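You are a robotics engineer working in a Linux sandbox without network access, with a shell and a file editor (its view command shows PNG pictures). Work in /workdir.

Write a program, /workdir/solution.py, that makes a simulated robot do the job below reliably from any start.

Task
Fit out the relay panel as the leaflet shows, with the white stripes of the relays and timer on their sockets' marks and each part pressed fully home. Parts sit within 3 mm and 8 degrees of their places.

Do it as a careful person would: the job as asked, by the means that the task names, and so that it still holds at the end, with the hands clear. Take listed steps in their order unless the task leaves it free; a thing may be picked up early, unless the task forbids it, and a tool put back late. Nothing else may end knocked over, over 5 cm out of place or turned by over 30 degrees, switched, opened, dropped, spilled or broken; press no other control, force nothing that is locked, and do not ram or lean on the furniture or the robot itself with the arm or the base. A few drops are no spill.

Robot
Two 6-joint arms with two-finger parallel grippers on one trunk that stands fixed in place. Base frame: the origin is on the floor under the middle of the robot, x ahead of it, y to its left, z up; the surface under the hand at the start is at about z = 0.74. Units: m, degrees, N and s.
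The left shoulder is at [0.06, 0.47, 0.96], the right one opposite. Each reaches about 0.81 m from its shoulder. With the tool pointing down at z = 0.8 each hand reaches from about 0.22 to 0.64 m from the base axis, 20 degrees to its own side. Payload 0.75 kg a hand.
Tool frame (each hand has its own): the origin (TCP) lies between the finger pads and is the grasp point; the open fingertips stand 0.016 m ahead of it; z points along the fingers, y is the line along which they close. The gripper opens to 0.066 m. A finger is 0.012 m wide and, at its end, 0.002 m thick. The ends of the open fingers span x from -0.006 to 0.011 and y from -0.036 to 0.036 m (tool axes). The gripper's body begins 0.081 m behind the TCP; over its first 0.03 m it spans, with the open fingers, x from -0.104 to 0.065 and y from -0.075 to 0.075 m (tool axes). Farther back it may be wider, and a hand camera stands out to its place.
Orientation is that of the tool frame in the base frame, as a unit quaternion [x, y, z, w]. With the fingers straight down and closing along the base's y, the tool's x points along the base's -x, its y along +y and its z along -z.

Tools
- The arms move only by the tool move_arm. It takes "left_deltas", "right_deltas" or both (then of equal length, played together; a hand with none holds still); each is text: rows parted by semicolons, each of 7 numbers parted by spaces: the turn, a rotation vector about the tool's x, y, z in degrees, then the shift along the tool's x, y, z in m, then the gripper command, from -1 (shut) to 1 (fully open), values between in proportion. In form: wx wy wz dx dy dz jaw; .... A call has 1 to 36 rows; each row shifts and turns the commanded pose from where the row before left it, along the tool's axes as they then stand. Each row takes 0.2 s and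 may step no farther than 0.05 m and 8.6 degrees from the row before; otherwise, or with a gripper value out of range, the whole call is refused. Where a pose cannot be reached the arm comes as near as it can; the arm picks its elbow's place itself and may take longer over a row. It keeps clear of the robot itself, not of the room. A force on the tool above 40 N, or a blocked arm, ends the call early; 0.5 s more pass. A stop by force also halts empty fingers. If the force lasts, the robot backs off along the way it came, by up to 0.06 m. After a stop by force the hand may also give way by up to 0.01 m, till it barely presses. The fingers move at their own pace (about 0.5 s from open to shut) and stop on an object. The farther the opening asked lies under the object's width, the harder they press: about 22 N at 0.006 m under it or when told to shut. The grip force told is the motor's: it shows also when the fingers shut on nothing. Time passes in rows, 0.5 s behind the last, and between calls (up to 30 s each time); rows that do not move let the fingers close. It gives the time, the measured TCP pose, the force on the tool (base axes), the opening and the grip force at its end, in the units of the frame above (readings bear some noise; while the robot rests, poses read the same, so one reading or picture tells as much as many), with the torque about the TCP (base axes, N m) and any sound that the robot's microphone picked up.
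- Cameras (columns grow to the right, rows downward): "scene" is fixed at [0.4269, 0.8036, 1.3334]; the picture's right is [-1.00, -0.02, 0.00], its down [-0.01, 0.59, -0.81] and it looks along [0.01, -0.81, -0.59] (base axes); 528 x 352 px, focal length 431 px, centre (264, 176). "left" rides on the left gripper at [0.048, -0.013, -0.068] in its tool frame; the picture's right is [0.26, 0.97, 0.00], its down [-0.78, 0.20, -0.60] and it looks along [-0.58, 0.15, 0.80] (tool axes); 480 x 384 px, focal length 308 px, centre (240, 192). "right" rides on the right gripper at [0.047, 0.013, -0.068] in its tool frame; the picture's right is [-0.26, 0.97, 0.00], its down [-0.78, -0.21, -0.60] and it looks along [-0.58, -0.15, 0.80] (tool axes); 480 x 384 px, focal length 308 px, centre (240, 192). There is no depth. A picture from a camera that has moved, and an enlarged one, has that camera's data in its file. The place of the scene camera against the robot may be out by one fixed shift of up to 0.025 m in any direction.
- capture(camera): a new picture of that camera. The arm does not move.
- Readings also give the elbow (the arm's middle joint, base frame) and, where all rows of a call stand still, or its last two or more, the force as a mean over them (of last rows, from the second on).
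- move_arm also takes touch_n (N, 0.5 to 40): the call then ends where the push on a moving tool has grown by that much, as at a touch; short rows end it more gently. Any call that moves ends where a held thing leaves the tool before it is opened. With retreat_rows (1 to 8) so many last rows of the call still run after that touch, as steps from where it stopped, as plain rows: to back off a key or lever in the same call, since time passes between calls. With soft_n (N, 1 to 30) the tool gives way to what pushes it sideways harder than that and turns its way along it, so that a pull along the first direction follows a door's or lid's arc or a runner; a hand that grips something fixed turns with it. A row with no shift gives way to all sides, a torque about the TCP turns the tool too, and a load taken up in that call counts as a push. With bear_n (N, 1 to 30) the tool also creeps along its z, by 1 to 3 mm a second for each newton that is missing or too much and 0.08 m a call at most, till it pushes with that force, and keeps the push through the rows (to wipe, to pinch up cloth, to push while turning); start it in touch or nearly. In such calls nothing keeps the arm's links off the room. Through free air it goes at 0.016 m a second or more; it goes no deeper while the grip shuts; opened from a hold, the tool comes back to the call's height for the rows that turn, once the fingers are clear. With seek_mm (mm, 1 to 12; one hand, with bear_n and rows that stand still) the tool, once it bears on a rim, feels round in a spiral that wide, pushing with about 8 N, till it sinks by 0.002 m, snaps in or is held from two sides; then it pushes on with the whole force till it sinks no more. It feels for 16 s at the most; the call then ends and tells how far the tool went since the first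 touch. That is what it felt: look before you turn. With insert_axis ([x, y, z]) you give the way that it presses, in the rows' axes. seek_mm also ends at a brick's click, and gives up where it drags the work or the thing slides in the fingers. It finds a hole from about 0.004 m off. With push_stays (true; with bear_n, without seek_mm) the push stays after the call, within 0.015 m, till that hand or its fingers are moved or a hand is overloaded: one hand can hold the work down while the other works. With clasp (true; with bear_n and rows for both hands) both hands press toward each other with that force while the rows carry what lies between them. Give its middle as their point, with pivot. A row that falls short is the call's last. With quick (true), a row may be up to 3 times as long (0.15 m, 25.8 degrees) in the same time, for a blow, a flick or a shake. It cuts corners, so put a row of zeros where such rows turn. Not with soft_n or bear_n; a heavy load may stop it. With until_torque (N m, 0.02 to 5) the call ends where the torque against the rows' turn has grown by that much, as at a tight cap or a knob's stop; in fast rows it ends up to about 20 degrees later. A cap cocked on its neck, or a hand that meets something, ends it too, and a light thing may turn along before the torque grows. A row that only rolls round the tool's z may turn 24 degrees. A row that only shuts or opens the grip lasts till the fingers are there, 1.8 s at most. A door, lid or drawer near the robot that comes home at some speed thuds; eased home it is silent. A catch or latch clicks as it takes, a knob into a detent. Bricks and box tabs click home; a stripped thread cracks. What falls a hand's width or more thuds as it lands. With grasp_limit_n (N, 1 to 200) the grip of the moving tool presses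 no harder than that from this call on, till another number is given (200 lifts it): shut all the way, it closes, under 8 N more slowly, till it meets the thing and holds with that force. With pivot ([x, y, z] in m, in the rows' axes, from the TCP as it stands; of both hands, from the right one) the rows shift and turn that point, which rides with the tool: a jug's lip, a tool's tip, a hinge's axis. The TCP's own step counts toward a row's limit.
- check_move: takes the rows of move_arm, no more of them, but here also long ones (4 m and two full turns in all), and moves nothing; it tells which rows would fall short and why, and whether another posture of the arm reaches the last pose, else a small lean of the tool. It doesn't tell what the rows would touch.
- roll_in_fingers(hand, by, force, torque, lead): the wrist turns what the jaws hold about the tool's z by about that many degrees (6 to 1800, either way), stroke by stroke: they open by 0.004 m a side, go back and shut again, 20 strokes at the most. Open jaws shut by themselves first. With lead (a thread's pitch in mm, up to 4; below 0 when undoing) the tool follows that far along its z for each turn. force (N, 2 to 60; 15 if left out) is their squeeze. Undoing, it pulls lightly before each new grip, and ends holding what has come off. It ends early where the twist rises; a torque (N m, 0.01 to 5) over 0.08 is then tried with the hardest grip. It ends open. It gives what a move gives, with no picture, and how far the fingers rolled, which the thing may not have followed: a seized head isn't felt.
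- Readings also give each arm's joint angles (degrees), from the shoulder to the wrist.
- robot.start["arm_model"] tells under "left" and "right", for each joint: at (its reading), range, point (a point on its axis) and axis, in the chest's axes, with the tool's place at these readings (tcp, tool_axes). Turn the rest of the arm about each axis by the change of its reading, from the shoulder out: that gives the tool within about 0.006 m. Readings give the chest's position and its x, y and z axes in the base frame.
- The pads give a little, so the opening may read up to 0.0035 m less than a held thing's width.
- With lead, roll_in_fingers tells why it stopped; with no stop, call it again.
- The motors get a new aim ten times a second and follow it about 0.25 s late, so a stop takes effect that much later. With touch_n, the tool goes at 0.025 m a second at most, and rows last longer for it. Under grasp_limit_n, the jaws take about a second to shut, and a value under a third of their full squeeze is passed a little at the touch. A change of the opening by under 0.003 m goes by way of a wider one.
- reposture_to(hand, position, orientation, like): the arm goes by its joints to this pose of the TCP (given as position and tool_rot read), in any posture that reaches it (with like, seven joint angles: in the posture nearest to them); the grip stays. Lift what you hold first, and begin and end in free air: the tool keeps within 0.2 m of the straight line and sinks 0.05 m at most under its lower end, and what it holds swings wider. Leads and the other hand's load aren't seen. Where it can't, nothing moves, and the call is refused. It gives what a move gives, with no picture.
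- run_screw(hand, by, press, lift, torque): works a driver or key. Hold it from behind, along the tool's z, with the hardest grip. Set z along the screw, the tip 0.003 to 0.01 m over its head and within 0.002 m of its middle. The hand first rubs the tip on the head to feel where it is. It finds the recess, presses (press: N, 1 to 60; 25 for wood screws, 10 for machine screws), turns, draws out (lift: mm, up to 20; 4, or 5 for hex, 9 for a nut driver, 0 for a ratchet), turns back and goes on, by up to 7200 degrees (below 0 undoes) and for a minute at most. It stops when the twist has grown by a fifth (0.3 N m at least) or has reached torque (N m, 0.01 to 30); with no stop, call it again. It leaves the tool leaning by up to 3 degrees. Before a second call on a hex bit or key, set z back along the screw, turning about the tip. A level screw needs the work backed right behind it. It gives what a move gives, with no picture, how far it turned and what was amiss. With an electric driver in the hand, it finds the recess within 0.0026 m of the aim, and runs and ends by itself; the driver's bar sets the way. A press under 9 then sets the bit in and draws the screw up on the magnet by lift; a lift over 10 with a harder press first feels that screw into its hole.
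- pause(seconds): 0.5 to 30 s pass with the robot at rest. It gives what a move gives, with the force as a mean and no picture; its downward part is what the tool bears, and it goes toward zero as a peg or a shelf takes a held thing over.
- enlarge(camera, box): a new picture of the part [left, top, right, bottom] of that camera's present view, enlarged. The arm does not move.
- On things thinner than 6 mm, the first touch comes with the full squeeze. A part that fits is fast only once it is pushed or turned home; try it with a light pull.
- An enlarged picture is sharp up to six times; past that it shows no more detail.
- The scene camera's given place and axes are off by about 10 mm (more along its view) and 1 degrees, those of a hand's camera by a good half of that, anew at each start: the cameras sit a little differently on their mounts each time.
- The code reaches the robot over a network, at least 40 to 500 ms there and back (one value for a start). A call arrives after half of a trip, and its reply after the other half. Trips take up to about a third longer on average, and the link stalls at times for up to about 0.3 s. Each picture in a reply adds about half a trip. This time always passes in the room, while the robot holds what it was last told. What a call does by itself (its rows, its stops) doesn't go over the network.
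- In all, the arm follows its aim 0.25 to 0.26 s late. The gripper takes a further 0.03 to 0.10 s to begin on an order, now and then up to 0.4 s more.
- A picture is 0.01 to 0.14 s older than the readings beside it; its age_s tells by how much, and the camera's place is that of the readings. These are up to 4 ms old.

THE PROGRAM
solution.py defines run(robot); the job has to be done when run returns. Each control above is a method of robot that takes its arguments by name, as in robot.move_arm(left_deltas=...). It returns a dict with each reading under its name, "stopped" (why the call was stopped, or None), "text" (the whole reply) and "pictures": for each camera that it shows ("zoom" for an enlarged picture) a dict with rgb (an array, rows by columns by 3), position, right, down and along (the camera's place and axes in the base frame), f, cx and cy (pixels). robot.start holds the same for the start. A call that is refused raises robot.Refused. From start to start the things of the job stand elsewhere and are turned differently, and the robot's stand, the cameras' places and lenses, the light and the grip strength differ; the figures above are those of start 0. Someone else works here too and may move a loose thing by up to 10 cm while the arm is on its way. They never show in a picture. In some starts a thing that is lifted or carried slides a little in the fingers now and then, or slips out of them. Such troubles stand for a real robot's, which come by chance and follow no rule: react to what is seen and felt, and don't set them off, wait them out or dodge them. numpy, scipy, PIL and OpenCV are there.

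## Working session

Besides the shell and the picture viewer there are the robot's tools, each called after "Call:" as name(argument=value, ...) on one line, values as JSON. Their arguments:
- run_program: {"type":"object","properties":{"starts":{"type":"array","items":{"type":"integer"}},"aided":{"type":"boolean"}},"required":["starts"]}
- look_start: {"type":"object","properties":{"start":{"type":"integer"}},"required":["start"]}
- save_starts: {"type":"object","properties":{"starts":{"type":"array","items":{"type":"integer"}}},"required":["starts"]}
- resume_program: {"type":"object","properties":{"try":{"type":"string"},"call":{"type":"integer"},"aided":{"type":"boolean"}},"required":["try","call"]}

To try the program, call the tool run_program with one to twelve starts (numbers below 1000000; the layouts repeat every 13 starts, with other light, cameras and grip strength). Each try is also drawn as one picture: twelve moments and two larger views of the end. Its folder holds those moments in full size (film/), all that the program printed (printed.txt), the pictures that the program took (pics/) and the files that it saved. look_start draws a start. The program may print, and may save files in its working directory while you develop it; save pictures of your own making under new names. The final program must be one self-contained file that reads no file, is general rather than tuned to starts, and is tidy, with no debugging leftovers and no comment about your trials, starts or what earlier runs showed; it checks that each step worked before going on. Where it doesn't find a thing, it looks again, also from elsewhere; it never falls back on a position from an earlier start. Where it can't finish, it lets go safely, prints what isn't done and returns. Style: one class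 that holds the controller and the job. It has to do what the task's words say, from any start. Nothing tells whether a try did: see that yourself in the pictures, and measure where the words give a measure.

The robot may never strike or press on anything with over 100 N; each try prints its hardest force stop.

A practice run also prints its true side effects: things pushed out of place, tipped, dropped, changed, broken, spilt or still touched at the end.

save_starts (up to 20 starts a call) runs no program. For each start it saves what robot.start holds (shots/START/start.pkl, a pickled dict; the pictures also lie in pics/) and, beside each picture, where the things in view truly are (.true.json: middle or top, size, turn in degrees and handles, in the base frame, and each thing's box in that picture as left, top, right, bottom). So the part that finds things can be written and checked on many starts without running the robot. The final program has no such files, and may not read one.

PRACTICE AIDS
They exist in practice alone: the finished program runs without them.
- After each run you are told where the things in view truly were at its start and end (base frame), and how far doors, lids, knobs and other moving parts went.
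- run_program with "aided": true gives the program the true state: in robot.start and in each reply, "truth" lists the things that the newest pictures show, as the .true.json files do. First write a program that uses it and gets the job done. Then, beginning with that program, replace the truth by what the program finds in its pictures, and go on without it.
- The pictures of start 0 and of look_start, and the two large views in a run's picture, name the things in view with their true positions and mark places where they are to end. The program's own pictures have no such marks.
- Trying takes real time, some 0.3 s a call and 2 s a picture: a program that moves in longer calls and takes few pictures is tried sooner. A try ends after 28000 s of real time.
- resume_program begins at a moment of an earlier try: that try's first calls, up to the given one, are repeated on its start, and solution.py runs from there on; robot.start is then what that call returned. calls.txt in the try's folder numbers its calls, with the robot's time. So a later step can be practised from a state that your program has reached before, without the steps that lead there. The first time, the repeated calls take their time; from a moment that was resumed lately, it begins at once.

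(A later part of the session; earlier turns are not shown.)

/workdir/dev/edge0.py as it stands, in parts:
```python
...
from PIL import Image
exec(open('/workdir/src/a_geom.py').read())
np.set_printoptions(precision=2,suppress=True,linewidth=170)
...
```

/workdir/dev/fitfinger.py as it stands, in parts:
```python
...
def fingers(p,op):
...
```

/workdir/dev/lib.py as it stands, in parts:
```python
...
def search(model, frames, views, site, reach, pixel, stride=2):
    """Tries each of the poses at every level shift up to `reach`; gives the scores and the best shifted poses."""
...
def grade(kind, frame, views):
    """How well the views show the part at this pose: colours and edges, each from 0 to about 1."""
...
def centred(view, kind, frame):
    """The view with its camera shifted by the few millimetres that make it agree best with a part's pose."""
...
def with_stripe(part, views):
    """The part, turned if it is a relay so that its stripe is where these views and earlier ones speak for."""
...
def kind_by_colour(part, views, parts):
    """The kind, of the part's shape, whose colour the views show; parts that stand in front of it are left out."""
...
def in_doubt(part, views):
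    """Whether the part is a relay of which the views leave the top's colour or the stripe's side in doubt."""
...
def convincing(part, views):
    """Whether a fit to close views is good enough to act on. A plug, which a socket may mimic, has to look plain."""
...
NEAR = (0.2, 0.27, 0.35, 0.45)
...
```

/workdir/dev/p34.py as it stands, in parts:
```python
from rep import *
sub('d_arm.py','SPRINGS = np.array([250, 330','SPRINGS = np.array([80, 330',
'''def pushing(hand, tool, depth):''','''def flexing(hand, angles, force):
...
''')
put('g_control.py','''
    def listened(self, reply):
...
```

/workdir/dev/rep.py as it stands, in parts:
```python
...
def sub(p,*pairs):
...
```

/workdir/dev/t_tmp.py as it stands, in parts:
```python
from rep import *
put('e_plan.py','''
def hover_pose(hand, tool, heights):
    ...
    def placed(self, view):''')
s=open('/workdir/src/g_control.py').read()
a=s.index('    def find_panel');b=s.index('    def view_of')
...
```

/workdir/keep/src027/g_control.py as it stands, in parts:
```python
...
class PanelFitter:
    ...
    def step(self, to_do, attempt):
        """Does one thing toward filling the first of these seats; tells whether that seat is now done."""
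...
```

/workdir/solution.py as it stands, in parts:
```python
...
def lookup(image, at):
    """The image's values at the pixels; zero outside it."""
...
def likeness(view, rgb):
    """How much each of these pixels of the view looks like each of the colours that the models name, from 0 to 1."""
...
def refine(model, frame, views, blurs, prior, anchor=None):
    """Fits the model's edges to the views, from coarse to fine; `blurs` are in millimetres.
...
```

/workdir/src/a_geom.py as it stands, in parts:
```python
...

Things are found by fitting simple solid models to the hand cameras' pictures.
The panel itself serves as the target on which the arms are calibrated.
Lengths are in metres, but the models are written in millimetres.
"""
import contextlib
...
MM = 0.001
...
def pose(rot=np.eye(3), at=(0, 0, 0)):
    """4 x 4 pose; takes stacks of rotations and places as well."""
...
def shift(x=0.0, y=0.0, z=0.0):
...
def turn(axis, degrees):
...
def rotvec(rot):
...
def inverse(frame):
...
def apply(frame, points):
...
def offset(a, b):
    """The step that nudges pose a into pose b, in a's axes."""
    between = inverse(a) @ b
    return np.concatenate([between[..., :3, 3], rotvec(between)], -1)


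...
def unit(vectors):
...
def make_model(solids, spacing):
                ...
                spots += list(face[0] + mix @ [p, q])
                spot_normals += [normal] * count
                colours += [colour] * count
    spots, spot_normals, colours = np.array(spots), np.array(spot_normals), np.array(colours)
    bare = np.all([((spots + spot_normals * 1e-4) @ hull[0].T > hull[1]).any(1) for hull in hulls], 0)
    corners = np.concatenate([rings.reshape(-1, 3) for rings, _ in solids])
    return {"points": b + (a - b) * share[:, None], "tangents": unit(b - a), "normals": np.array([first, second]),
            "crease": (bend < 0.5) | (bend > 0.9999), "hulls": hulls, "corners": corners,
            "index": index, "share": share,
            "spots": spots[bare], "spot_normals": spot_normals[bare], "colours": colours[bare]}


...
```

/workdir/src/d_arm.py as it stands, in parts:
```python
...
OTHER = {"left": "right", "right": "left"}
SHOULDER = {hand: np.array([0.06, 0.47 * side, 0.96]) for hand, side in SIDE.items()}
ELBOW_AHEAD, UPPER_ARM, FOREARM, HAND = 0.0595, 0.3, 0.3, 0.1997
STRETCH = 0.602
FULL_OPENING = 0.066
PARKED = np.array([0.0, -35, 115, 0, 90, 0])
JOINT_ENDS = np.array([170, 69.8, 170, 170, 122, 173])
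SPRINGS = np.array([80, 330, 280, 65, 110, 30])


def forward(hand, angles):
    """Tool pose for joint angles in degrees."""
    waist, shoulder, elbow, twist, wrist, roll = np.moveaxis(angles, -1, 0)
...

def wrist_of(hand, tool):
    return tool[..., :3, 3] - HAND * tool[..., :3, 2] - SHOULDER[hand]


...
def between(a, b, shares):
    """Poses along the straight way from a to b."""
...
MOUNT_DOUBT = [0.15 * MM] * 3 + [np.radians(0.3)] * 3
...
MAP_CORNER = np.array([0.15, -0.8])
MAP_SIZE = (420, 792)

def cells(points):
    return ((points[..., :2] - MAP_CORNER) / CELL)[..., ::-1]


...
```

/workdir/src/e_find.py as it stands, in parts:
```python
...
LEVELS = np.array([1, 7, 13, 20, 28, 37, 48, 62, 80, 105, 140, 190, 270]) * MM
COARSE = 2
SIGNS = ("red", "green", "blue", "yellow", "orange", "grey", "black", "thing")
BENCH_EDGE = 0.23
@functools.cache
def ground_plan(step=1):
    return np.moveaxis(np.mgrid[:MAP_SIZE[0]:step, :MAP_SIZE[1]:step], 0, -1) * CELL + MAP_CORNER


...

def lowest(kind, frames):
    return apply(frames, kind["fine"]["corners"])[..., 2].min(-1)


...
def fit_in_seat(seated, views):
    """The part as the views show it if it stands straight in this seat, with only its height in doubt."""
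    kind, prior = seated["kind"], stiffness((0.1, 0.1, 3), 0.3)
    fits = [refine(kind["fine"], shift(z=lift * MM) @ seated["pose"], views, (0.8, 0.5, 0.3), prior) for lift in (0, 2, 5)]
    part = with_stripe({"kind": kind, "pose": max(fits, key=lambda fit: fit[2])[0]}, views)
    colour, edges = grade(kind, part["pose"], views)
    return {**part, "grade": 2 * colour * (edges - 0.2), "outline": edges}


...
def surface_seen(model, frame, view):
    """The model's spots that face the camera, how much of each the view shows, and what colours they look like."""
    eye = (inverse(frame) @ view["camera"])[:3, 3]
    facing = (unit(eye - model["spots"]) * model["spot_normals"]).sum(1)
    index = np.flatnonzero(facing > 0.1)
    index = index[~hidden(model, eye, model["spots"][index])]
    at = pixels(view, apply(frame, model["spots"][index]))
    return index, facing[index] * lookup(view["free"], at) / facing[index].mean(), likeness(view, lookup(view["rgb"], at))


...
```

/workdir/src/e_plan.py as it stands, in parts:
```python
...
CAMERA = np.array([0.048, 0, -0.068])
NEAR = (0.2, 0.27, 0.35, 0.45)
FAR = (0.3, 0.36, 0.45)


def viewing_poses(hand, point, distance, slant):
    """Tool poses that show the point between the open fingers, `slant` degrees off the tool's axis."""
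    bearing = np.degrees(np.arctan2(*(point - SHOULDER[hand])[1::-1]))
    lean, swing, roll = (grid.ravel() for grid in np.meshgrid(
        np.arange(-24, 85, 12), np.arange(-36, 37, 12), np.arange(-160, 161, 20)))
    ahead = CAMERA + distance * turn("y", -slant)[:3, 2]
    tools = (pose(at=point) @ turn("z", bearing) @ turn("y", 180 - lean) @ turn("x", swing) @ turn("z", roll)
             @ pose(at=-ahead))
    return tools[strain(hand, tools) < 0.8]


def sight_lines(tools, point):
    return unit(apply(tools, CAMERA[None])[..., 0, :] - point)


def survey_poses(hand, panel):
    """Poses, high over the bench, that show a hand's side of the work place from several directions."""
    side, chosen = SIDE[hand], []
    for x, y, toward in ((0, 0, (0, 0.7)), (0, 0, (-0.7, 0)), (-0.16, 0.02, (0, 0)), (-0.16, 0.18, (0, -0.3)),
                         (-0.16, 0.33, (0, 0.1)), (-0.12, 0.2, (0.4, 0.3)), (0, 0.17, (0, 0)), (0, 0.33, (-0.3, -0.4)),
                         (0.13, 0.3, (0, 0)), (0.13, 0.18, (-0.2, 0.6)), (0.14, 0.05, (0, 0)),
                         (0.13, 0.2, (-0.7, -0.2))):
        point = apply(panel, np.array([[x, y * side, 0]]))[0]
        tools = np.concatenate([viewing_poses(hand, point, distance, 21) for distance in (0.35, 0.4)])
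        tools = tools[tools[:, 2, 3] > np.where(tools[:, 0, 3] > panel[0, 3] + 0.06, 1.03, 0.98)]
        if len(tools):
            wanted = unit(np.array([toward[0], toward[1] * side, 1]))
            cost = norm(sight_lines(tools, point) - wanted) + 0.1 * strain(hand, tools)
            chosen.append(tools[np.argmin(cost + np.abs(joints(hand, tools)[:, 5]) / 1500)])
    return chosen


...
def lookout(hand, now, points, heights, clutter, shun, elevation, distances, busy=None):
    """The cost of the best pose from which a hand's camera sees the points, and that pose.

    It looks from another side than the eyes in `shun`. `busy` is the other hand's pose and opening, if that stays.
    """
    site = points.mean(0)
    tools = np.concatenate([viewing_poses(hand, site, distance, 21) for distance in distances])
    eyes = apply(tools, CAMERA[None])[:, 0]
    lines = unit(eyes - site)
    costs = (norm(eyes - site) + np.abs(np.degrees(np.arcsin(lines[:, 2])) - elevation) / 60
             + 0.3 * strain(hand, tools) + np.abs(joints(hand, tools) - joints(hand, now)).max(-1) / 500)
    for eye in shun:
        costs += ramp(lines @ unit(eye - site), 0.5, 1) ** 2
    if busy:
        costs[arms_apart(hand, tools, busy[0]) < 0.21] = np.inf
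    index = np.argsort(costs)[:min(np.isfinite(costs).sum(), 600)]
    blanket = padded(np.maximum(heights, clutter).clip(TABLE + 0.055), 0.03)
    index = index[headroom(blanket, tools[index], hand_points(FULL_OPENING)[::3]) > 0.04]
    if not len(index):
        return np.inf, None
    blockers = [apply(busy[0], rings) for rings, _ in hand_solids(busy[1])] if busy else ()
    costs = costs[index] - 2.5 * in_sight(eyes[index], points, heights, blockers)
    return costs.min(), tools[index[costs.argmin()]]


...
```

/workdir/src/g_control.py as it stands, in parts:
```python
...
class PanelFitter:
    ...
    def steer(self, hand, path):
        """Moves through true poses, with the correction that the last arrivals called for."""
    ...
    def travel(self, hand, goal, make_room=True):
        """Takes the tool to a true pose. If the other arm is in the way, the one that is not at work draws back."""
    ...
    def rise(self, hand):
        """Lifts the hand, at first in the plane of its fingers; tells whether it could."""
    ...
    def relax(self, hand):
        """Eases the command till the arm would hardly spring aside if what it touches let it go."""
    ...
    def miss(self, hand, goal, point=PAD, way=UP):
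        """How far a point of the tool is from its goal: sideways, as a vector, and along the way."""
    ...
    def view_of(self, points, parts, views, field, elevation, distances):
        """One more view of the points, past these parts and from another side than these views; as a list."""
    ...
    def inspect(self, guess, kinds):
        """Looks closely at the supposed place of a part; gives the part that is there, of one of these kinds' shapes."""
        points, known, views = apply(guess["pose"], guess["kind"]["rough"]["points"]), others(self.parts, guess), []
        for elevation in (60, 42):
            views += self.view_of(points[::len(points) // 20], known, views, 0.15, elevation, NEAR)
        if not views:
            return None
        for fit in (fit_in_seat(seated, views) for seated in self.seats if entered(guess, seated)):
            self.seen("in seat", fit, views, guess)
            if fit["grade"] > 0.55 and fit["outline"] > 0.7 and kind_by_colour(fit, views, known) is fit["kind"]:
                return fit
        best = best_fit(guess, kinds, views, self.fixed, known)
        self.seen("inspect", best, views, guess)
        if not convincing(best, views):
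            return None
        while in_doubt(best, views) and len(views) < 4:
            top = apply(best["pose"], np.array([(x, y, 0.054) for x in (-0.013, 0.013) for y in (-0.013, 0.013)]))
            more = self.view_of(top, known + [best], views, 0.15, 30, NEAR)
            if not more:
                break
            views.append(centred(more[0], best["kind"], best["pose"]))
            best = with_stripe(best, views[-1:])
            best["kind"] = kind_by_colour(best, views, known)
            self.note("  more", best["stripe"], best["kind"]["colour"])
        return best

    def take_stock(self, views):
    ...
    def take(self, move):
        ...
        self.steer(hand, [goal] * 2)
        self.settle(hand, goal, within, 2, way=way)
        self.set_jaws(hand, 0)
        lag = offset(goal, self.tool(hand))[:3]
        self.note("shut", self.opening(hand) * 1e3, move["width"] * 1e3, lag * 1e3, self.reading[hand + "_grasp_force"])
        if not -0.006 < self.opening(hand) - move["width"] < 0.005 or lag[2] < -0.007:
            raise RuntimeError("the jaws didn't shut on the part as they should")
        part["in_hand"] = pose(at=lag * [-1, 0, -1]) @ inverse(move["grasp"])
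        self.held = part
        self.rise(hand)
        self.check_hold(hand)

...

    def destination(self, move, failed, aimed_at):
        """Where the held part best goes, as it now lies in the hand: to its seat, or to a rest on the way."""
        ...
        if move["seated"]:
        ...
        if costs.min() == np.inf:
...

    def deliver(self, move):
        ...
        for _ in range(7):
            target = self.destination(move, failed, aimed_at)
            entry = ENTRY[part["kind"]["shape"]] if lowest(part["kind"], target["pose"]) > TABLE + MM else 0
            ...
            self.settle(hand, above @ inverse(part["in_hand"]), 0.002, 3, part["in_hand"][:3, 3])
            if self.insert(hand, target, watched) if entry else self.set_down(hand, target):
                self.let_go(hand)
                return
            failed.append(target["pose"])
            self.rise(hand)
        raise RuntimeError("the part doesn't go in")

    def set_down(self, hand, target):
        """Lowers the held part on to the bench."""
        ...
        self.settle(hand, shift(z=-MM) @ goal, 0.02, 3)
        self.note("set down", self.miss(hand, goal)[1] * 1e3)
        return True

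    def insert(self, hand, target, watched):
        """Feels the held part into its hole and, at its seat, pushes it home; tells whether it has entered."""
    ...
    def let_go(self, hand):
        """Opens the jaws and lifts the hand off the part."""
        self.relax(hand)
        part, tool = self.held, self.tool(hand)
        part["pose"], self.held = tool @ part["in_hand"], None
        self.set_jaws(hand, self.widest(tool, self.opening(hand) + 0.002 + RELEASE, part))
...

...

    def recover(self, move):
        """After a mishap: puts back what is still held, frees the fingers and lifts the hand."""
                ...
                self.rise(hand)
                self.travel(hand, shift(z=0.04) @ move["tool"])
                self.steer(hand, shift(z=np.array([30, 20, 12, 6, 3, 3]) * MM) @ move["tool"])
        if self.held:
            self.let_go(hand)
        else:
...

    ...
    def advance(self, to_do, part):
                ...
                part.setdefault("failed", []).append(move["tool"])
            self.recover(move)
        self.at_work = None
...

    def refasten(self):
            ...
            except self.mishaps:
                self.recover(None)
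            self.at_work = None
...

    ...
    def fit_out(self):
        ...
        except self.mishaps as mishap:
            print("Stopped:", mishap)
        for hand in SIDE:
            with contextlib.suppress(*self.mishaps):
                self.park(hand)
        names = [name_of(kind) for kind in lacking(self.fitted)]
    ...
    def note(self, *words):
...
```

```bash
cd /workdir && cat src/f_grasp.py; cat dev/rep.py dev/build.py dev/sm.sh
```

```text
# ---------------------------------------------------------------- planning grasps

PAD = np.array([3.5, 0, 11]) * MM
TIP = np.array([3.5, 0, 16]) * MM
PLAY = 0.008
RELEASE = 0.006
REGRASP = 3.0


@functools.cache
def grasps_of(shape):
    """Tool poses in a part's frame, the widths that they grip, their costs, and their extra costs at the seat.

    Where no hand reaches a relay's faces, it is taken by two opposite edges, a little deeper in the fingers.
    """
    if shape == "fuse":
        grips = [((x, 0, z), 0, 13.7, abs(x) / 30 + cost, 0) for x in (-7, 0, 7) for z, cost in ((1, 0), (3.5, 1))]
        grips.append(((0, 0, 2), 90, 50.7, 1, np.inf))
    elif shape == "cover":
        grips = [((0, 0, 32), 0, 12, 0, 0), ((0, 0, 32), 90, 30, 0.3, 0), ((0, 0, 14), 0, 27.9, 0.8, np.inf)]
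    elif shape == "plug":
        grips = [((0, 0, 13), 90, 13, 0, 0), ((0, 0, 13), 0, 31, 0.2, 0)]
        grips += [((x, 0, 13), 0, 31, 0.5, 0) for x in (-3, 3)] + [((0, y, 13), 90, 13, 1, np.inf) for y in (-8, 8)]
    else:
        grips = [((0, 0, z), yaw, 32.8, cost, 0) for z, cost in ((30, 0), (41, 0.2)) for yaw in range(0, 360, 90)]
        grips += [(turn("z", yaw)[:3, :3] @ (x, 0, z), yaw, 32.8, 1, np.inf)
                  for x in (-9, 9) for z in (20, 38) for yaw in range(0, 360, 90)]
        grips += [((0, 0, 36), yaw, 45.5, 4, 0) for yaw in range(45, 360, 90)]
    tilts = np.arange(-60, 61, 6) if shape == "fuse" else np.arange(-180, 180, 6)
    tools = np.concatenate([pose(at=np.multiply(point, MM)) @ turn("z", yaw) @ turn("y", 180 + tilts)
                            @ pose(at=-PAD) @ shift(z=0.004 if yaw % 90 else 0) for point, yaw, *_ in grips])
    widths, costs, at_seat = np.repeat([grip[2:] for grip in grips], len(tilts), 0).T
    return tools, widths * MM, costs, at_seat


def alike(kind, frame, roll=48):
    """The poses in which the part fills the same room and serves the same."""
    if kind["shape"] == "fuse":
        level = frame @ turn("x", np.degrees(np.arctan2(-frame[2, 1], frame[2, 2])))
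        return combined(level, turn("x", np.arange(-roll, roll + 1, 8)), turn("z", [0, 180]))
    return frame @ turn("z", [0] if kind["shape"] == "relay" else [0, 180])


def margins_of(heights):
    """The map grown by wider and wider margins, each with the cost of coming within it."""
    things = np.where(heights > TABLE + MM, heights, 0)
    return [(padded(things, side * MM) + above * MM, cost)
            for side, above, cost in ((8, 5, 0.3), (4, 3, 1.0), (2, 1, 3.0), (0, 0, np.inf))]


def crowding(margins, tools, openings):
    """The cost of how near the hand comes to things at each of the poses."""
    costs = np.zeros(len(tools))
    for opening in np.unique(openings):
        points, index = hand_points(opening).astype(np.float32), np.flatnonzero(openings == opening)
        for some in np.array_split(index, len(index) // 500 + 1):
            placed = apply(tools[some].astype(np.float32), points)
            column, row = np.moveaxis(np.rint(cells(placed)).astype(int), -1, 0)
            cell = row.clip(0, MAP_SIZE[0] - 1) * MAP_SIZE[1] + column.clip(0, MAP_SIZE[1] - 1)
            for heights, cost in margins:
                costs[some[(placed[..., 2] < heights.ravel()[cell]).any(1)]] = cost
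            costs[some[placed[..., 2].min(1) < TABLE - MM]] = np.inf
    return costs


def effort(hand, margins, tools, openings):
    """The cost of taking the hand to each of the poses; infinite where it can't go."""
    costs = np.full(tools.shape[:-2], np.inf)
    openings = np.broadcast_to(openings, costs.shape)
    upright = (tools[..., 2, 2] < -0.3) & (openings <= FULL_OPENING)
    costs[upright] = 1.5 * strain(hand, tools[upright]) + 2 * (1 + tools[upright][:, 2, 2])
    within = np.isfinite(costs)
    costs[within] += crowding(margins, tools[within], openings[within])
    return costs


def efforts(margins, tools, openings):
    return np.array([effort(hand, margins, tools, openings) for hand in SIDE])


def pick_options(part, margins):
    """The cost of each hand's each grasp on a loose part, the tool's pose for it and the opening it needs.

    Where nothing better is left, the jaws meet the part askew and turn it. Grasps that have failed cost more.
    """
    kind, middle = part["kind"], pose(at=middle_of(part))
    grasps, widths, own, _ = grasps_of(kind["shape"])
    skews, same = np.array([0, -10, 10, -20, 20, -32, 32, -44, 44]), alike(kind, part["pose"], 24)
    tools = combined(middle @ turn("z", skews) @ inverse(middle), same)[:, None] @ grasps
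    skews = np.radians(np.repeat(np.abs(skews), len(same)))[:, None]
    openings = widths / np.cos(skews) + 0.016 * np.tan(skews) + PLAY
    openings[(skews > 0) & (widths > 0.04)] = np.inf
    costs = efforts(margins, tools, openings) + skews * (1 + 300 * widths) + own
    for failed in part.get("failed", ()):
        costs += 3 * ramp(norm(tools[..., :3, :3] - failed[:3, :3]).max(-1), 0.8, 0.2)
    best, each = costs.argmin(1), np.arange(len(grasps))
    return costs.min(1), tools[best, each], openings[best, each]


def rests_for(kind, panel, heights, avoid):
    """Poses in which a part may be set down in between, away from some places, and the cost of each."""
    plan, yaws = ground_plan(), turn("z", np.arange(0, 360, 30))
    taken = np.any([norm(plan - place[:2]) < 0.06 for place in avoid], 0)
    room = cv2.distanceTransform(((heights < TABLE + MM) & ~taken).astype(np.uint8), cv2.DIST_L2, 3) * CELL
    room = np.minimum(room, plan[..., 0] - BENCH_EDGE - 0.02)
    reaches = [norm(plan - SHOULDER[hand][:2]) for hand in SIDE]
    spots = []
    for far in (np.maximum(*reaches).clip(0.57), np.abs(reaches[0] - 0.48), np.abs(reaches[1] - 0.48)):
        worth = 8 * np.minimum(room, 0.05) + np.minimum(room, 0.09) - far - 0.3 * norm(plan - panel[:2, 3])
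        spots.append(plan[np.unravel_index(worth.argmax(), worth.shape)])
    ways = [(np.eye(4), 0.5 if kind["shape"] in ("fuse", "cover") else 2.5)]
    if kind["shape"] == "cover":
        ways += [(turn("x", side), 1) for side in (-90, 90)]
    elif kind["shape"] != "fuse":
        ways += [(turn("y", 90) @ turn("z", side), 1) for side in range(0, 360, 90 if kind["shape"] == "relay" else 180)]
    ways = [(way @ pose(at=-kind["middle"]), cost) for way, cost in ways]
    rests = [(shift(*spot, TABLE - lowest(kind, way)) @ yaw @ way, cost)
             for spot in spots for way, cost in ways for yaw in yaws]
    holes, turns = {"relay": (RELAY_RESTS, range(0, 360, 15)), "plug": (PLUG_RESTS, (90, 270))}.get(
        kind["shape"], ((), ()))
    for x, y in holes:
        hole = panel @ shift(x * MM, y * MM, HOLDER_TOP * MM)
        around = norm(plan - hole[:2, 3]) < 0.028
        if heights[around].max() < hole[2, 3] + MM and not (taken & around).any():
            rests += [(hole @ turn("z", angle), 0.5) for angle in turns]
    return tuple(map(np.array, zip(*rests)))


def heights_with(ground, parts):
    heights = ground.copy()
    for part in parts:
        raise_map(heights, part["kind"]["solids"], part["pose"])
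    return heights


def seat_is_free(seated, parts):
    loose = heights_with(np.zeros(MAP_SIZE, np.float32), [part for part in parts if not part.get("home")])
    return headroom(padded(loose, 0.002), seated["pose"], seated["kind"]["rough"]["points"]) > 0


def seat_costs(seated, margins):
    """The cost of seating a part with each hand's each grasp."""
    grasps, widths, _, at_seat = grasps_of(seated["kind"]["shape"])
    return efforts(margins, alike(seated["kind"], seated["pose"])[:, None] @ grasps, widths + RELEASE).min(1) + at_seat


def plan_move(part, seated, parts, ground, panel, before=(), avoid=()):
    """The best grasp with which to start a loose part on its way to its seat, by way of rests if need be.

    If other parts have to be seated before it, it is only set aside.
    """
    kind = part["kind"]
    grasps, widths, own, _ = grasps_of(kind["shape"])
    heights = heights_with(ground, others(parts, part))
    margins = margins_of(heights)
    picks, tools, openings = pick_options(part, margins)
    direct = seat_costs(seated, margins_of(heights_with(ground, before)) if before else margins)
    barred = direct.min() == np.inf or not (before or seat_is_free(seated, others(parts, part)))
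    if barred or picks.min() == np.inf:
        return {"cost": np.inf, "part": part, "barred": barred}
    rests, rest_costs = rests_for(kind, panel, heights, avoid)
    at_rest, by_rest = efforts(margins, rests[:, None] @ grasps, widths + PLAY), direct
    for _ in range(3):
        onward = (at_rest + own + np.minimum(direct, by_rest)[:, None]).min((0, 2)) + rest_costs + REGRASP
        by_rest = (at_rest + onward[:, None]).min(1)
    costs = picks + (by_rest if before else np.minimum(direct, by_rest))
    best = np.unravel_index(costs.argmin(), costs.shape)
    return {"cost": costs[best], "part": part, "barred": False, "hand": list(SIDE)[best[0]], "tool": tools[best],
            "grasp": grasps[best[1]], "opening": openings[best], "width": widths[best[1]], "margins": margins,
            "seated": None if before else seated, "rests": rests, "onward": onward}


def in_the_way(move, suspects, seated, parts, ground, panel):
    """Those of the suspects without which a move would be much easier, and the places that the hand then needs."""
    def replanned(gone):
        return plan_move(move["part"], seated, others(parts, *gone), ground, panel)

    freed, obstacles = replanned(suspects), suspects
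    if not (freed["cost"] < move["cost"] - 3 or freed["barred"] < move["barred"]):
        return [], []
    for part in suspects[::-1]:
        plan = replanned(others(obstacles, part))
        if plan["cost"] <= freed["cost"] + 2 and plan["barred"] <= freed["barred"]:
            obstacles = others(obstacles, part)
    points = apply(freed["tool"], hand_points(freed["opening"])[::9]) if freed["cost"] < np.inf else np.zeros((0, 3))
    return obstacles, points[points[:, 2] < TABLE + 0.08]


def next_move(to_do, parts, ground, panel):
    """What to take next: a part for the next seat, or else one that has to be set aside first.

    That is one which stands in the way, or one which would be hard to reach once this seat is filled.
    An infinite cost means that the part has to be dragged.
    """
    def aside(part, most_moves, avoid):
        turn_of = next((k for k, later in enumerate(to_do) if k and later["kind"] is part["kind"]), None)
        if turn_of is None or part.get("moves", 0) >= most_moves:
            return {"cost": np.inf, "part": part, "barred": True}
        return plan_move(part, to_do[turn_of], parts, ground, panel, to_do[:turn_of], [*avoid, middle_of(part)])

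    def pick_cost(part, around):
        return pick_options(part, margins_of(heights_with(ground, others(around, part))))[0].min()

    seated, loose = to_do[0], [part for part in parts if not part.get("home")]
    moves = [plan_move(part, seated, parts, ground, panel) for part in loose if part["kind"] is seated["kind"]]
    best = min(moves, key=lambda move: (move["cost"], move["barred"]))
    places = np.array([middle_of(best["part"]), middle_of(seated)])
    near = sorted(others(loose, best["part"]), key=lambda part: norm(places - middle_of(part)).min())
    if best["cost"] > 9 and near:
        obstacles, room = in_the_way(best, near[:4], seated, parts, ground, panel)
        for move in (aside(part, 2 if best["cost"] < np.inf else 5, [*places, *room]) for part in obstacles):
            if move["cost"] < np.inf or (best["barred"] and not move["barred"]):
                return move
    if best["barred"]:
        raise RuntimeError("no hand reaches the seat")
    for part in near:
        if norm(middle_of(part) - places[1] - [0.07, 0, 0]) < 0.16:
            later = pick_cost(part, others(parts, best["part"]) + [seated])
            if later > 4 and pick_cost(part, parts) < later - 2.5:
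                move = aside(part, 2, places)
                if move["cost"] < np.inf:
                    return move
    return best


def press_plan(part, margins):
    """The hand and the pose with which the shut fingertips best press on the middle of a part's top."""
    top = middle_of(part) + UP * (part["kind"]["fine"]["corners"][:, 2].max() - part["kind"]["middle"][2])
    heading = np.degrees(np.arctan2(part["pose"][1, 0], part["pose"][0, 0]))
    tools = fingertip_poses(top, heading, np.arange(-60, 61, 5)).reshape(-1, 4, 4)
    costs = efforts(margins, tools, 0)
    hand, best = np.unravel_index(costs.argmin(), costs.shape)
    if costs[hand, best] == np.inf:
        raise RuntimeError("no finger reaches the part's top")
    return list(SIDE)[hand], tools[best]


def fingertip_poses(point, heading, tilts):
    """Poses that put the shut fingertips on a point: for each tilt, from all sides."""
    return pose(at=point) @ turn("z", heading + np.arange(0, 360, 15)) @ turn("y", 180 + tilts)[:, None] @ pose(at=-TIP)


def routes(tolls):
    """For each cell of a grid, the cost of the cheapest way to it from the middle one."""
    costs = np.full(tolls.shape, np.inf)
    costs[len(tolls) // 2, len(tolls) // 2] = 0
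    for _ in range(2 * len(tolls)):
        costs = np.minimum(costs, ndimage.grey_erosion(costs, structure=-np.hypot(*np.mgrid[-1:2, -1:2])) + tolls)
    return costs


def drag_plan(part, heights):
    """The hand and the poses with which a fingertip best drags a part, by its top, to where a grasp reaches it."""
    margins, points = margins_of(heights), apply(part["pose"], part["kind"]["rough"]["points"])
    moves = shift(*np.mgrid[-20:21, -20:21] * 0.007)
    placed = apply(moves, points)
    rubbing = (placed[..., 2] < lookup(margins[2][0], cells(placed)) - 3 * MM).sum(-1)
    free = rubbing <= rubbing[20, 20] * ramp(norm(moves[..., :3, 3]), 0.03, 0.01)
    free &= placed[..., 0].min(-1) >= min(points[:, 0].min(), BENCH_EDGE + 0.03)
    own = ndimage.grey_erosion(heights_with(np.zeros(MAP_SIZE, np.float32), [part]), 3)
    top = np.c_[ground_plan()[own > 0], own[own > 0] + MM]
    top = top[top[:, 2] > np.median(top[:, 2]) - MM]
    top = top[np.argsort(norm(top - top.mean(0)))[::len(top) // 14 + 1]]
    tools = np.hstack([fingertip_poses(spot, 5 * k, np.arange(-56, 57, 7)) for k, spot in enumerate(top)])
    ways = []
    for hand, costs in zip(SIDE, efforts(margins, tools, 0) + np.linspace(0, 2, tools.shape[1])):
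        for tool in tools[np.arange(len(tools)), costs.argmin(1)][costs.min(1) < np.inf]:
            tolls = np.full(free.shape, np.inf)
            tolls[free] = effort(hand, margins, moves[free] @ tool, 0)
            ways.append((hand, tool, routes(tolls)))
    lengths = np.min([costs for *_, costs in ways] + [np.full(free.shape, np.inf)], 0)
    goals = np.argwhere((lengths < np.inf) & (norm(moves[..., :3, 3]) > 0.015))
    if not len(goals):
        raise RuntimeError("no grasp and no fingertip reaches the part")

    def worth(goal):
        there = {"kind": part["kind"], "pose": moves[goal] @ part["pose"]}
        reach = min(norm(middle_of(there) - SHOULDER[hand]) for hand in SIDE)
        return min(pick_options(there, margins)[0].min(), 30 * reach) + 0.03 * lengths[goal]

    trail = [min(map(tuple, goals[np.random.default_rng(0).permutation(len(goals))[:120]]), key=worth)]
    hand, tool, costs = min(ways, key=lambda way: way[2][trail[0]])
    while costs[trail[-1]] > 0:
        row, column = trail[-1]
        around = np.pad(costs, 1, constant_values=np.inf)[row:row + 3, column:column + 3]
        trail.append(tuple(np.add(trail[-1], divmod(around.argmin(), 3)) - 1))
    return hand, np.array([moves[cell] for cell in trail[::-1]]) @ tool
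"""replace(file, name, text): swaps a top-level def or a method by name"""
import re
def put(p,text):
    p='/workdir/src/'+p;s=open(p).read()
    ind=re.match(r'\n*( *)',text).group(1)
    for chunk in re.split(r'\n+(?=%sdef )'%ind,text.strip('\n')):
        name=re.match(r' *def (\w+)',chunk).group(1)
        m=re.search(r'^%sdef %s\(.*?(?=\n+%s[^ \n]|\n*\Z)'%(ind,name,' {0,%d}'%len(ind)),s,re.S|re.M)
        s=s[:m.start()]+chunk+s[m.end():] if m else s.rstrip('\n')+('\n\n' if ind else '\n\n\n')+chunk+'\n'
    open(p,'w').write(s)
def sub(p,*pairs):
    p='/workdir/src/'+p if '/' not in p else p;s=open(p).read()
    for a,b in zip(pairs[::2],pairs[1::2]):
        assert a in s,a
        s=s.replace(a,b)
    open(p,'w').write(s)
import glob,sys
s=''.join(open(f).read() for f in sorted(glob.glob('/workdir/src/*.py')))
open('/workdir/dev/lib.py','w').write(s)
if sys.argv[1:]: s="import os; os.environ['OPENBLAS_NUM_THREADS']='1'\n"+s
for f in sys.argv[1:]: s+='\n\n'+open(f).read()
open('/workdir/solution.py','w').write(s)
#!/bin/bash
# short summary of runs
for r in "$@"; do grep -e "====" -e MISHAP -e PRESS -e STOPPED -e END -e "File " -e " seek " -e "off seat" -e "set down" -e "heard [^s]" -e " drag " /workdir/runs/$r/log.txt | python3 -c "
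import sys,re
o='## $r:'
for l in sys.stdin:
    w=l.split()
    if '====' in l: o+=' | %s %s%s %s%s'%(w[0],w[3][:3],w[4][0].upper(),w[6][0],w[5].split('.')[0])
    elif ' seek ' in l: o+=' '+w[2][0]
    elif 'off seat' in l: o+=' h%.1f'%float(w[4])+('' if w[6]=='True' else '?')
    elif 'set down' in l: o+=' dn'
    else: o+=' <'+re.sub('stopped in |hand out of reach, approached as far as the arm can: ','',l.strip())[:75]+'>'
print(o)"; done
```

```bash
cd /workdir/dev && cat > ed1.py <<'EOF'
from rep import *
sub('g_control.py',
'''        while in_doubt(best, views) and len(views) < 4:
            top = apply(best["pose"], np.array([(x, y, 0.054) for x in (-0.013, 0.013) for y in (-0.013, 0.013)]))
            more = self.view_of(top, known + [best], views, 0.15, 30, NEAR)
            if not more:
                break
            views.append(centred(more[0], best["kind"], best["pose"]))
            best = with_stripe(best, views[-1:])
            best["kind"] = kind_by_colour(best, views, known)
            self.note("  more", best["stripe"], best["kind"]["colour"])
        return best
''','''        return self.made_sure(best, views, known)

    def made_sure(self, part, views, known):
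        """The part, after further looks at its top if it is a relay whose colour or stripe the views leave in doubt."""
        top = apply(part["pose"], np.array([(x, y, 0.054) for x in (-0.013, 0.013) for y in (-0.013, 0.013)]))
        tried = list(views)
        while in_doubt(part, views) and len(tried) < 4:
            more = self.view_of(top, known + [part], tried, 0.15, 30, NEAR)
            if not more:
                break
            tried.append(centred(more[0], part["kind"], part["pose"]))
            if grade(part["kind"], part["pose"], tried[-1:])[1] > 0.58:
                views = views + tried[-1:]
                part = with_stripe(part, views[-1:])
                if part["kind"]["colour"] != "orange":
                    part["kind"] = kind_by_colour(part, views, known)
            self.note("  more", part["stripe"], part["kind"]["colour"], len(views), len(tried))
        return part
''',
'''        if not convincing(best, views):
            return None
        return self.made_sure(best, views, known)
''','''        return self.made_sure(best, views, known) if convincing(best, views) else None
''',
'''            if self.insert(hand, target, watched) if entry else self.set_down(hand, target):
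                self.let_go(hand)
                return
''','''            if self.insert(hand, target, watched) if entry else self.set_down(hand, target):
                if not target["home"]:
                    self.relax(hand)
                self.let_go(hand)
                return
''',
'''        self.relax(hand)
        part, tool = self.held, self.tool(hand)
''','''        part, tool = self.held, self.tool(hand)
''',
'''        self.held = part
        self.rise(hand)
''','''        self.held, part["taken_at"] = part, move["tool"]
        self.rise(hand)
''',
'def recover(self, move):','def recover(self):',
'''                self.travel(hand, shift(z=0.04) @ move["tool"])
                self.steer(hand, shift(z=np.array([30, 20, 12, 6, 3, 3]) * MM) @ move["tool"])
        if self.held:
''','''                self.travel(hand, shift(z=0.04) @ self.held["taken_at"])
                self.steer(hand, shift(z=np.array([30, 20, 12, 6, 3, 3]) * MM) @ self.held["taken_at"])
        if self.held:
            self.relax(hand)
''',
'self.recover(move)','self.recover()','self.recover(None)','self.recover()',
'''            print("Stopped:", mishap)
''','''            print("Stopped:", mishap)
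            with contextlib.suppress(*self.mishaps):
                self.recover()
''')
sub('a_geom.py','''            "index": index, "share": share,\n''','')
EOF
grep -n '"index"\]\|"share"\]' ../src/*.py; python3 ed1.py; awk 'length>120{print FILENAME": "FNR": "length}' ../src/*.py
```

```text
../src/c_vision.py:185:    to_camera, points, normal = inverse(view["camera"]) @ frame, model["points"][edges["index"]], edges["normal"]
../src/e_find.py: 257: 123
../src/e_find.py: 283: 122
../src/f_grasp.py: 117: 121
../src/g_control.py: 319: 121
../src/g_control.py: 616: 130
```

```bash
cd /workdir/dev && cat > reorder.py <<'EOF'
import ast,glob,os
N={}
for f in ['d_arm','e_find','e_plan','f_grasp']:
    s=open(f'/workdir/src/{f}.py').read();L=s.splitlines()
    for n in ast.parse(s).body:
        a=min([n.lineno]+[d.lineno for d in getattr(n,'decorator_list',[])])
        name=n.name if hasattr(n,'name') else (n.targets[0].id if hasattr(n.targets[0],'id') else n.targets[0].elts[0].id)
        N[name]='\n'.join(L[a-1:n.end_lineno])
plan={'d_arm':[("the arms' geometry","SIDE OTHER SHOULDER ELBOW_AHEAD STRETCH FULL_OPENING PARKED JOINT_ENDS SPRINGS PAD TIP CAMERA forward wrist_of joints strain droop flexing pushing between paced arm_points arms_apart finger_plane hand_solids hand_points"),
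 ("calibration","JOINT_DOUBT MOUNT_DOUBT panel_pose arm_errors calibrate")],
'd_map':[("maps of the bench","CELL MAP_CORNER MAP_SIZE BENCH_EDGE COARSE LEVELS SIGNS cells ground_plan bare_map raise_map heights_with padded headroom cast_votes clutter_of sites_of")],
'e_find':[("finding the parts","lowest overlap attitudes rested best_views unblocked centred surface_seen stripe_evidence with_stripe grade fit_part examine guesses kind_by_colour best_fit mottling convincing in_doubt spotted fit_in_hand"),
 ("whether a part is home","fit_in_seat off_seat entered is_home")],
'e_plan':[("where to look from","NEAR FAR viewing_poses sight_lines survey_poses in_sight lookout hover_pose")],
'f_grasp':[("planning grasps","PLAY RELEASE REGRASP grasps_of alike margins_of crowding effort efforts pick_options rests_for seat_is_free seat_costs plan_move in_the_way next_move"),
 ("planning work with the shut fingertips","fingertip_poses press_plan routes drag_plan")]}
for f,secs in plan.items():
    o=''
    for t,names in secs:
        names=names.split()
        o+='\n\n# '+'-'*64+' '+t+'\n\n'
        C=[N.pop(n) for n in names if n.isupper()]
        o+='\n\n\n'.join((['\n'.join(C)] if C else [])+[N.pop(n) for n in names if not n.isupper()])+'\n'
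    open(f'/workdir/src/{f}.py','w').write(o)
print(N.keys())
EOF
cp -r ../src ../keep/src035b && python3 reorder.py && cat > ed2.py <<'EOF'
from rep import *
sub('e_find.py',
'''    fits = [refine(kind["fine"], shift(z=lift * MM) @ seated["pose"], views, (0.8, 0.5, 0.3), prior) for lift in (0, 2, 5)]
''','''    fits = [refine(kind["fine"], shift(z=lift * MM) @ seated["pose"], views, (0.8, 0.5, 0.3), prior)
            for lift in (0, 2, 5)]
''',
'''    return index, facing[index] * lookup(view["free"], at) / facing[index].mean(), likeness(view, lookup(view["rgb"], at))
''','''    weight = facing[index] * lookup(view["free"], at) / facing[index].mean()
    return index, weight, likeness(view, lookup(view["rgb"], at))
''',
'''def lowest(kind, frames):
''','''def lowest(kind, frames):
    """The height of a part's lowest point at each of the poses."""
''')
sub('f_grasp.py',
'''        ways += [(turn("y", 90) @ turn("z", side), 1) for side in range(0, 360, 90 if kind["shape"] == "relay" else 180)]
''','''        ways += [(turn("y", 90) @ turn("z", side), 1)
                 for side in range(0, 360, 90 if kind["shape"] == "relay" else 180)]
''',
'''PLAY = 0.008
RELEASE = 0.006
REGRASP = 3.0
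''','''PLAY = 0.008  # how much wider than a part the jaws have to be before a grasp
RELEASE = 0.006  # how far they have to open to let go
REGRASP = 3.0  # the cost of setting a part down and taking it anew
''',
'''def efforts(margins, tools, openings):
''','''def efforts(margins, tools, openings):
    """The same for both hands."""
''',
'''def seat_is_free(seated, parts):
''','''def seat_is_free(seated, parts):
    """Whether no loose part lies where the seated one is to be."""
''')
sub('d_arm.py',
'''STRETCH = 0.602
FULL_OPENING = 0.066
PARKED = np.array([0.0, -35, 115, 0, 90, 0])
JOINT_ENDS = np.array([170, 69.8, 170, 170, 122, 173])
SPRINGS = np.array([80, 330, 280, 65, 110, 30])
PAD = np.array([3.5, 0, 11]) * MM
TIP = np.array([3.5, 0, 16]) * MM
CAMERA = np.array([0.048, 0, -0.068])
''','''STRETCH = 0.602  # the farthest that a wrist gets from its shoulder
FULL_OPENING = 0.066

# For each joint: its angle when the arm is drawn back, its greatest angle, and its stiffness in N m per radian.
PARKED = np.array([0.0, -35, 115, 0, 90, 0])
JOINT_ENDS = np.array([170, 69.8, 170, 170, 122, 173])
SPRINGS = np.array([80, 330, 280, 65, 110, 30])

# Points in the tool's frame: where the pads grip, where the fingers end, and about where the camera sits.
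PAD = np.array([3.5, 0, 11]) * MM
TIP = np.array([3.5, 0, 16]) * MM
CAMERA = np.array([48, 0, -68]) * MM
''',
'''def wrist_of(hand, tool):
''','''def wrist_of(hand, tool):
    """The wrist's place, from the shoulder."""
''')
sub('d_map.py',
'''def cells(points):
''','''def cells(points):
    """The column and row of each point on a map."""
''',
'''def ground_plan(step=1):
''','''def ground_plan(step=1):
    """The x and y of each cell of a map."""
''',
'''def heights_with(ground, parts):
''','''def heights_with(ground, parts):
    """A copy of a map of heights with the parts entered in it."""
''')
sub('e_plan.py',
'''NEAR = (0.2, 0.27, 0.35, 0.45)
FAR = (0.3, 0.36, 0.45)
''','''NEAR = (0.2, 0.27, 0.35, 0.45)  # distances for a close look at a part
FAR = (0.3, 0.36, 0.45)  # distances for a look round it
''',
'''def sight_lines(tools, point):
''','''def sight_lines(tools, point):
    """The directions from a point to the hand's camera at each of the poses."""
''',
'''    lines = unit(eyes - site)
''','''    lines = sight_lines(tools, site)
''',
'''def viewing_poses(hand, point, distance, slant):
    """Tool poses that show the point between the open fingers, `slant` degrees off the tool's axis."""''',
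'''def viewing_poses(hand, point, distance):
    """Tool poses whose camera shows the point, from this distance, between the open fingers."""''',
'turn("y", -slant)','turn("y", -21)',', distance, 21)',', distance)')
sub('g_control.py',
'''"""The part, after further looks at its top if it is a relay whose colour or stripe the views leave in doubt."""''',
'''"""The part, after more looks at its top if it is a relay whose colour or stripe the views leave in doubt."""''',
'''        self.note("set down", self.miss(hand, goal)[1] * 1e3)
        return True
''','''        self.note("set down", self.miss(hand, goal)[1] * 1e3)
''',
'''            if self.insert(hand, target, watched) if entry else self.set_down(hand, target):
''','''            if not entry:
                self.set_down(hand, target)
            if not entry or self.insert(hand, target, watched):
''')
sub('a_geom.py',
'''Things are found by fitting simple solid models to the hand cameras' pictures.
The panel itself serves as the target on which the arms are calibrated.
Lengths are in metres, but the models are written in millimetres.
''','''Things are found by fitting simple solid models to the hand cameras' pictures, and the panel itself serves as the
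target on which the arms are calibrated. Each part is gripped, set down and gripped anew if need be, measured in the
fingers, felt into its seat and pushed till it snaps. It counts as fitted once it is also seen to be home.

A kind is what is known of one sort of part. A part is a kind at a pose. A view is a picture with its camera's pose.
Lengths are in metres, but the models are written in millimetres.
''',
'''    between = inverse(a) @ b
    return np.concatenate([between[..., :3, 3], rotvec(between)], -1)
''','''    step = inverse(a) @ b
    return np.concatenate([step[..., :3, 3], rotvec(step)], -1)
''')
EOF
python3 ed2.py; cat > final.py <<'EOF'
"""src -> solution.py without the logging hooks"""
import glob,re,ast,sys
s=''.join(open(f).read() for f in sorted(glob.glob('/workdir/src/*.py')))
s=re.sub(r'\n    def (note|seen)\(self, \*\w+\):\n        pass\n','',s)
s=re.sub(r'^ +self\.(note|seen)\(.*\n','',s,flags=re.M)
T=ast.parse(s)
open(sys.argv[1] if sys.argv[1:] else '/workdir/solution.py','w').write(s)
for i,l in enumerate(s.splitlines()):
    if len(l)>120 or l!=l.rstrip(): print('long',i+1)
loads={n.id for n in ast.walk(T) if isinstance(n,ast.Name) and isinstance(n.ctx,ast.Load)}|{n.attr for n in ast.walk(T) if isinstance(n,ast.Attribute) and isinstance(n.ctx,ast.Load)}
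for n in ast.walk(T):
    if isinstance(n,ast.FunctionDef):
        if n.name not in loads: print('unused def',n.name)
        ld={m.id for m in ast.walk(n) if isinstance(m,ast.Name) and isinstance(m.ctx,ast.Load)}
        for v in {m.id for m in ast.walk(n) if isinstance(m,ast.Name) and isinstance(m.ctx,ast.Store)}|{a.arg for a in n.args.args}:
            if v not in ld and v!='_': print('unused var',n.name,v)
    if isinstance(n,ast.Attribute) and isinstance(n.ctx,ast.Store) and n.attr not in loads: print('unused attr',n.attr)
for n in T.body:
    if isinstance(n,ast.Assign):
        for m in ast.walk(n.targets[0]):
            if isinstance(m,ast.Name) and m.id not in loads: print('unused const',m.id)
import builtins
st={n.id for n in ast.walk(T) if isinstance(n,ast.Name) and isinstance(n.ctx,ast.Store)}|{n.name for n in ast.walk(T) if isinstance(n,(ast.FunctionDef,ast.ClassDef,ast.ExceptHandler))}|{n.arg for n in ast.walk(T) if isinstance(n,ast.arg)}|{(n.asname or n.name) for n in ast.walk(T) if isinstance(n,ast.alias)}
print('undefined',{n.id for n in ast.walk(T) if isinstance(n,ast.Name)}-st-set(dir(builtins)),len(s.splitlines()),'lines')
EOF
python3 final.py /tmp/final.py; grep -n '"[a-z_]*":' -o /tmp/final.py | cut -d: -f2 | sort | uniq -c | while read c k; do n=$(grep -o "$k" /tmp/final.py | wc -l); [ $n -le $c ] && echo "$k only set"; done
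```

```text
dict_keys([])
long 1850
unused var search score
unused var cast_votes tally
unused def __init__
unused var destination self
undefined set() 2217 lines
"_deltas" only set
```

```bash
cd /workdir/dev && cat > ed3.py <<'EOF'
from rep import *
s=open('/workdir/src/g_control.py').read()
m=re.search(r'    def destination\(.*?\n\n(?=    def )',s,re.S)
open('/workdir/src/g_control.py','w').write((s[:m.start()]+s[m.end():]).replace('self.destination(','destination('))
d='\n'.join(l[4:] for l in m.group(0).rstrip().splitlines() if 'self.note' not in l).replace('(self, ','(')
sub('f_grasp.py','''    return best


# ---''','''    return best


'''+d+'''


# ---''')
EOF
python3 ed3.py; python3 final.py /tmp/final.py; awk 'length>120' /tmp/final.py
```

```text
long 1866
unused var search score
unused var cast_votes tally
unused def __init__
undefined set() 2218 lines
        """Looks closely at the supposed place of a part; gives the part that is there, of one of these kinds' shapes."""
```

```bash
cd /workdir/dev && python3 -c "
from rep import *
sub('g_control.py','''gives the part that is there, of one of these kinds' shapes.''','''gives the part that is there, if it is like these kinds.''')
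" && python3 final.py /tmp/final.py && cd .. && python3 dev/build.py dev/x_base.py
```

```text
unused var search score
unused var cast_votes tally
unused def __init__
undefined set() 2218 lines
```

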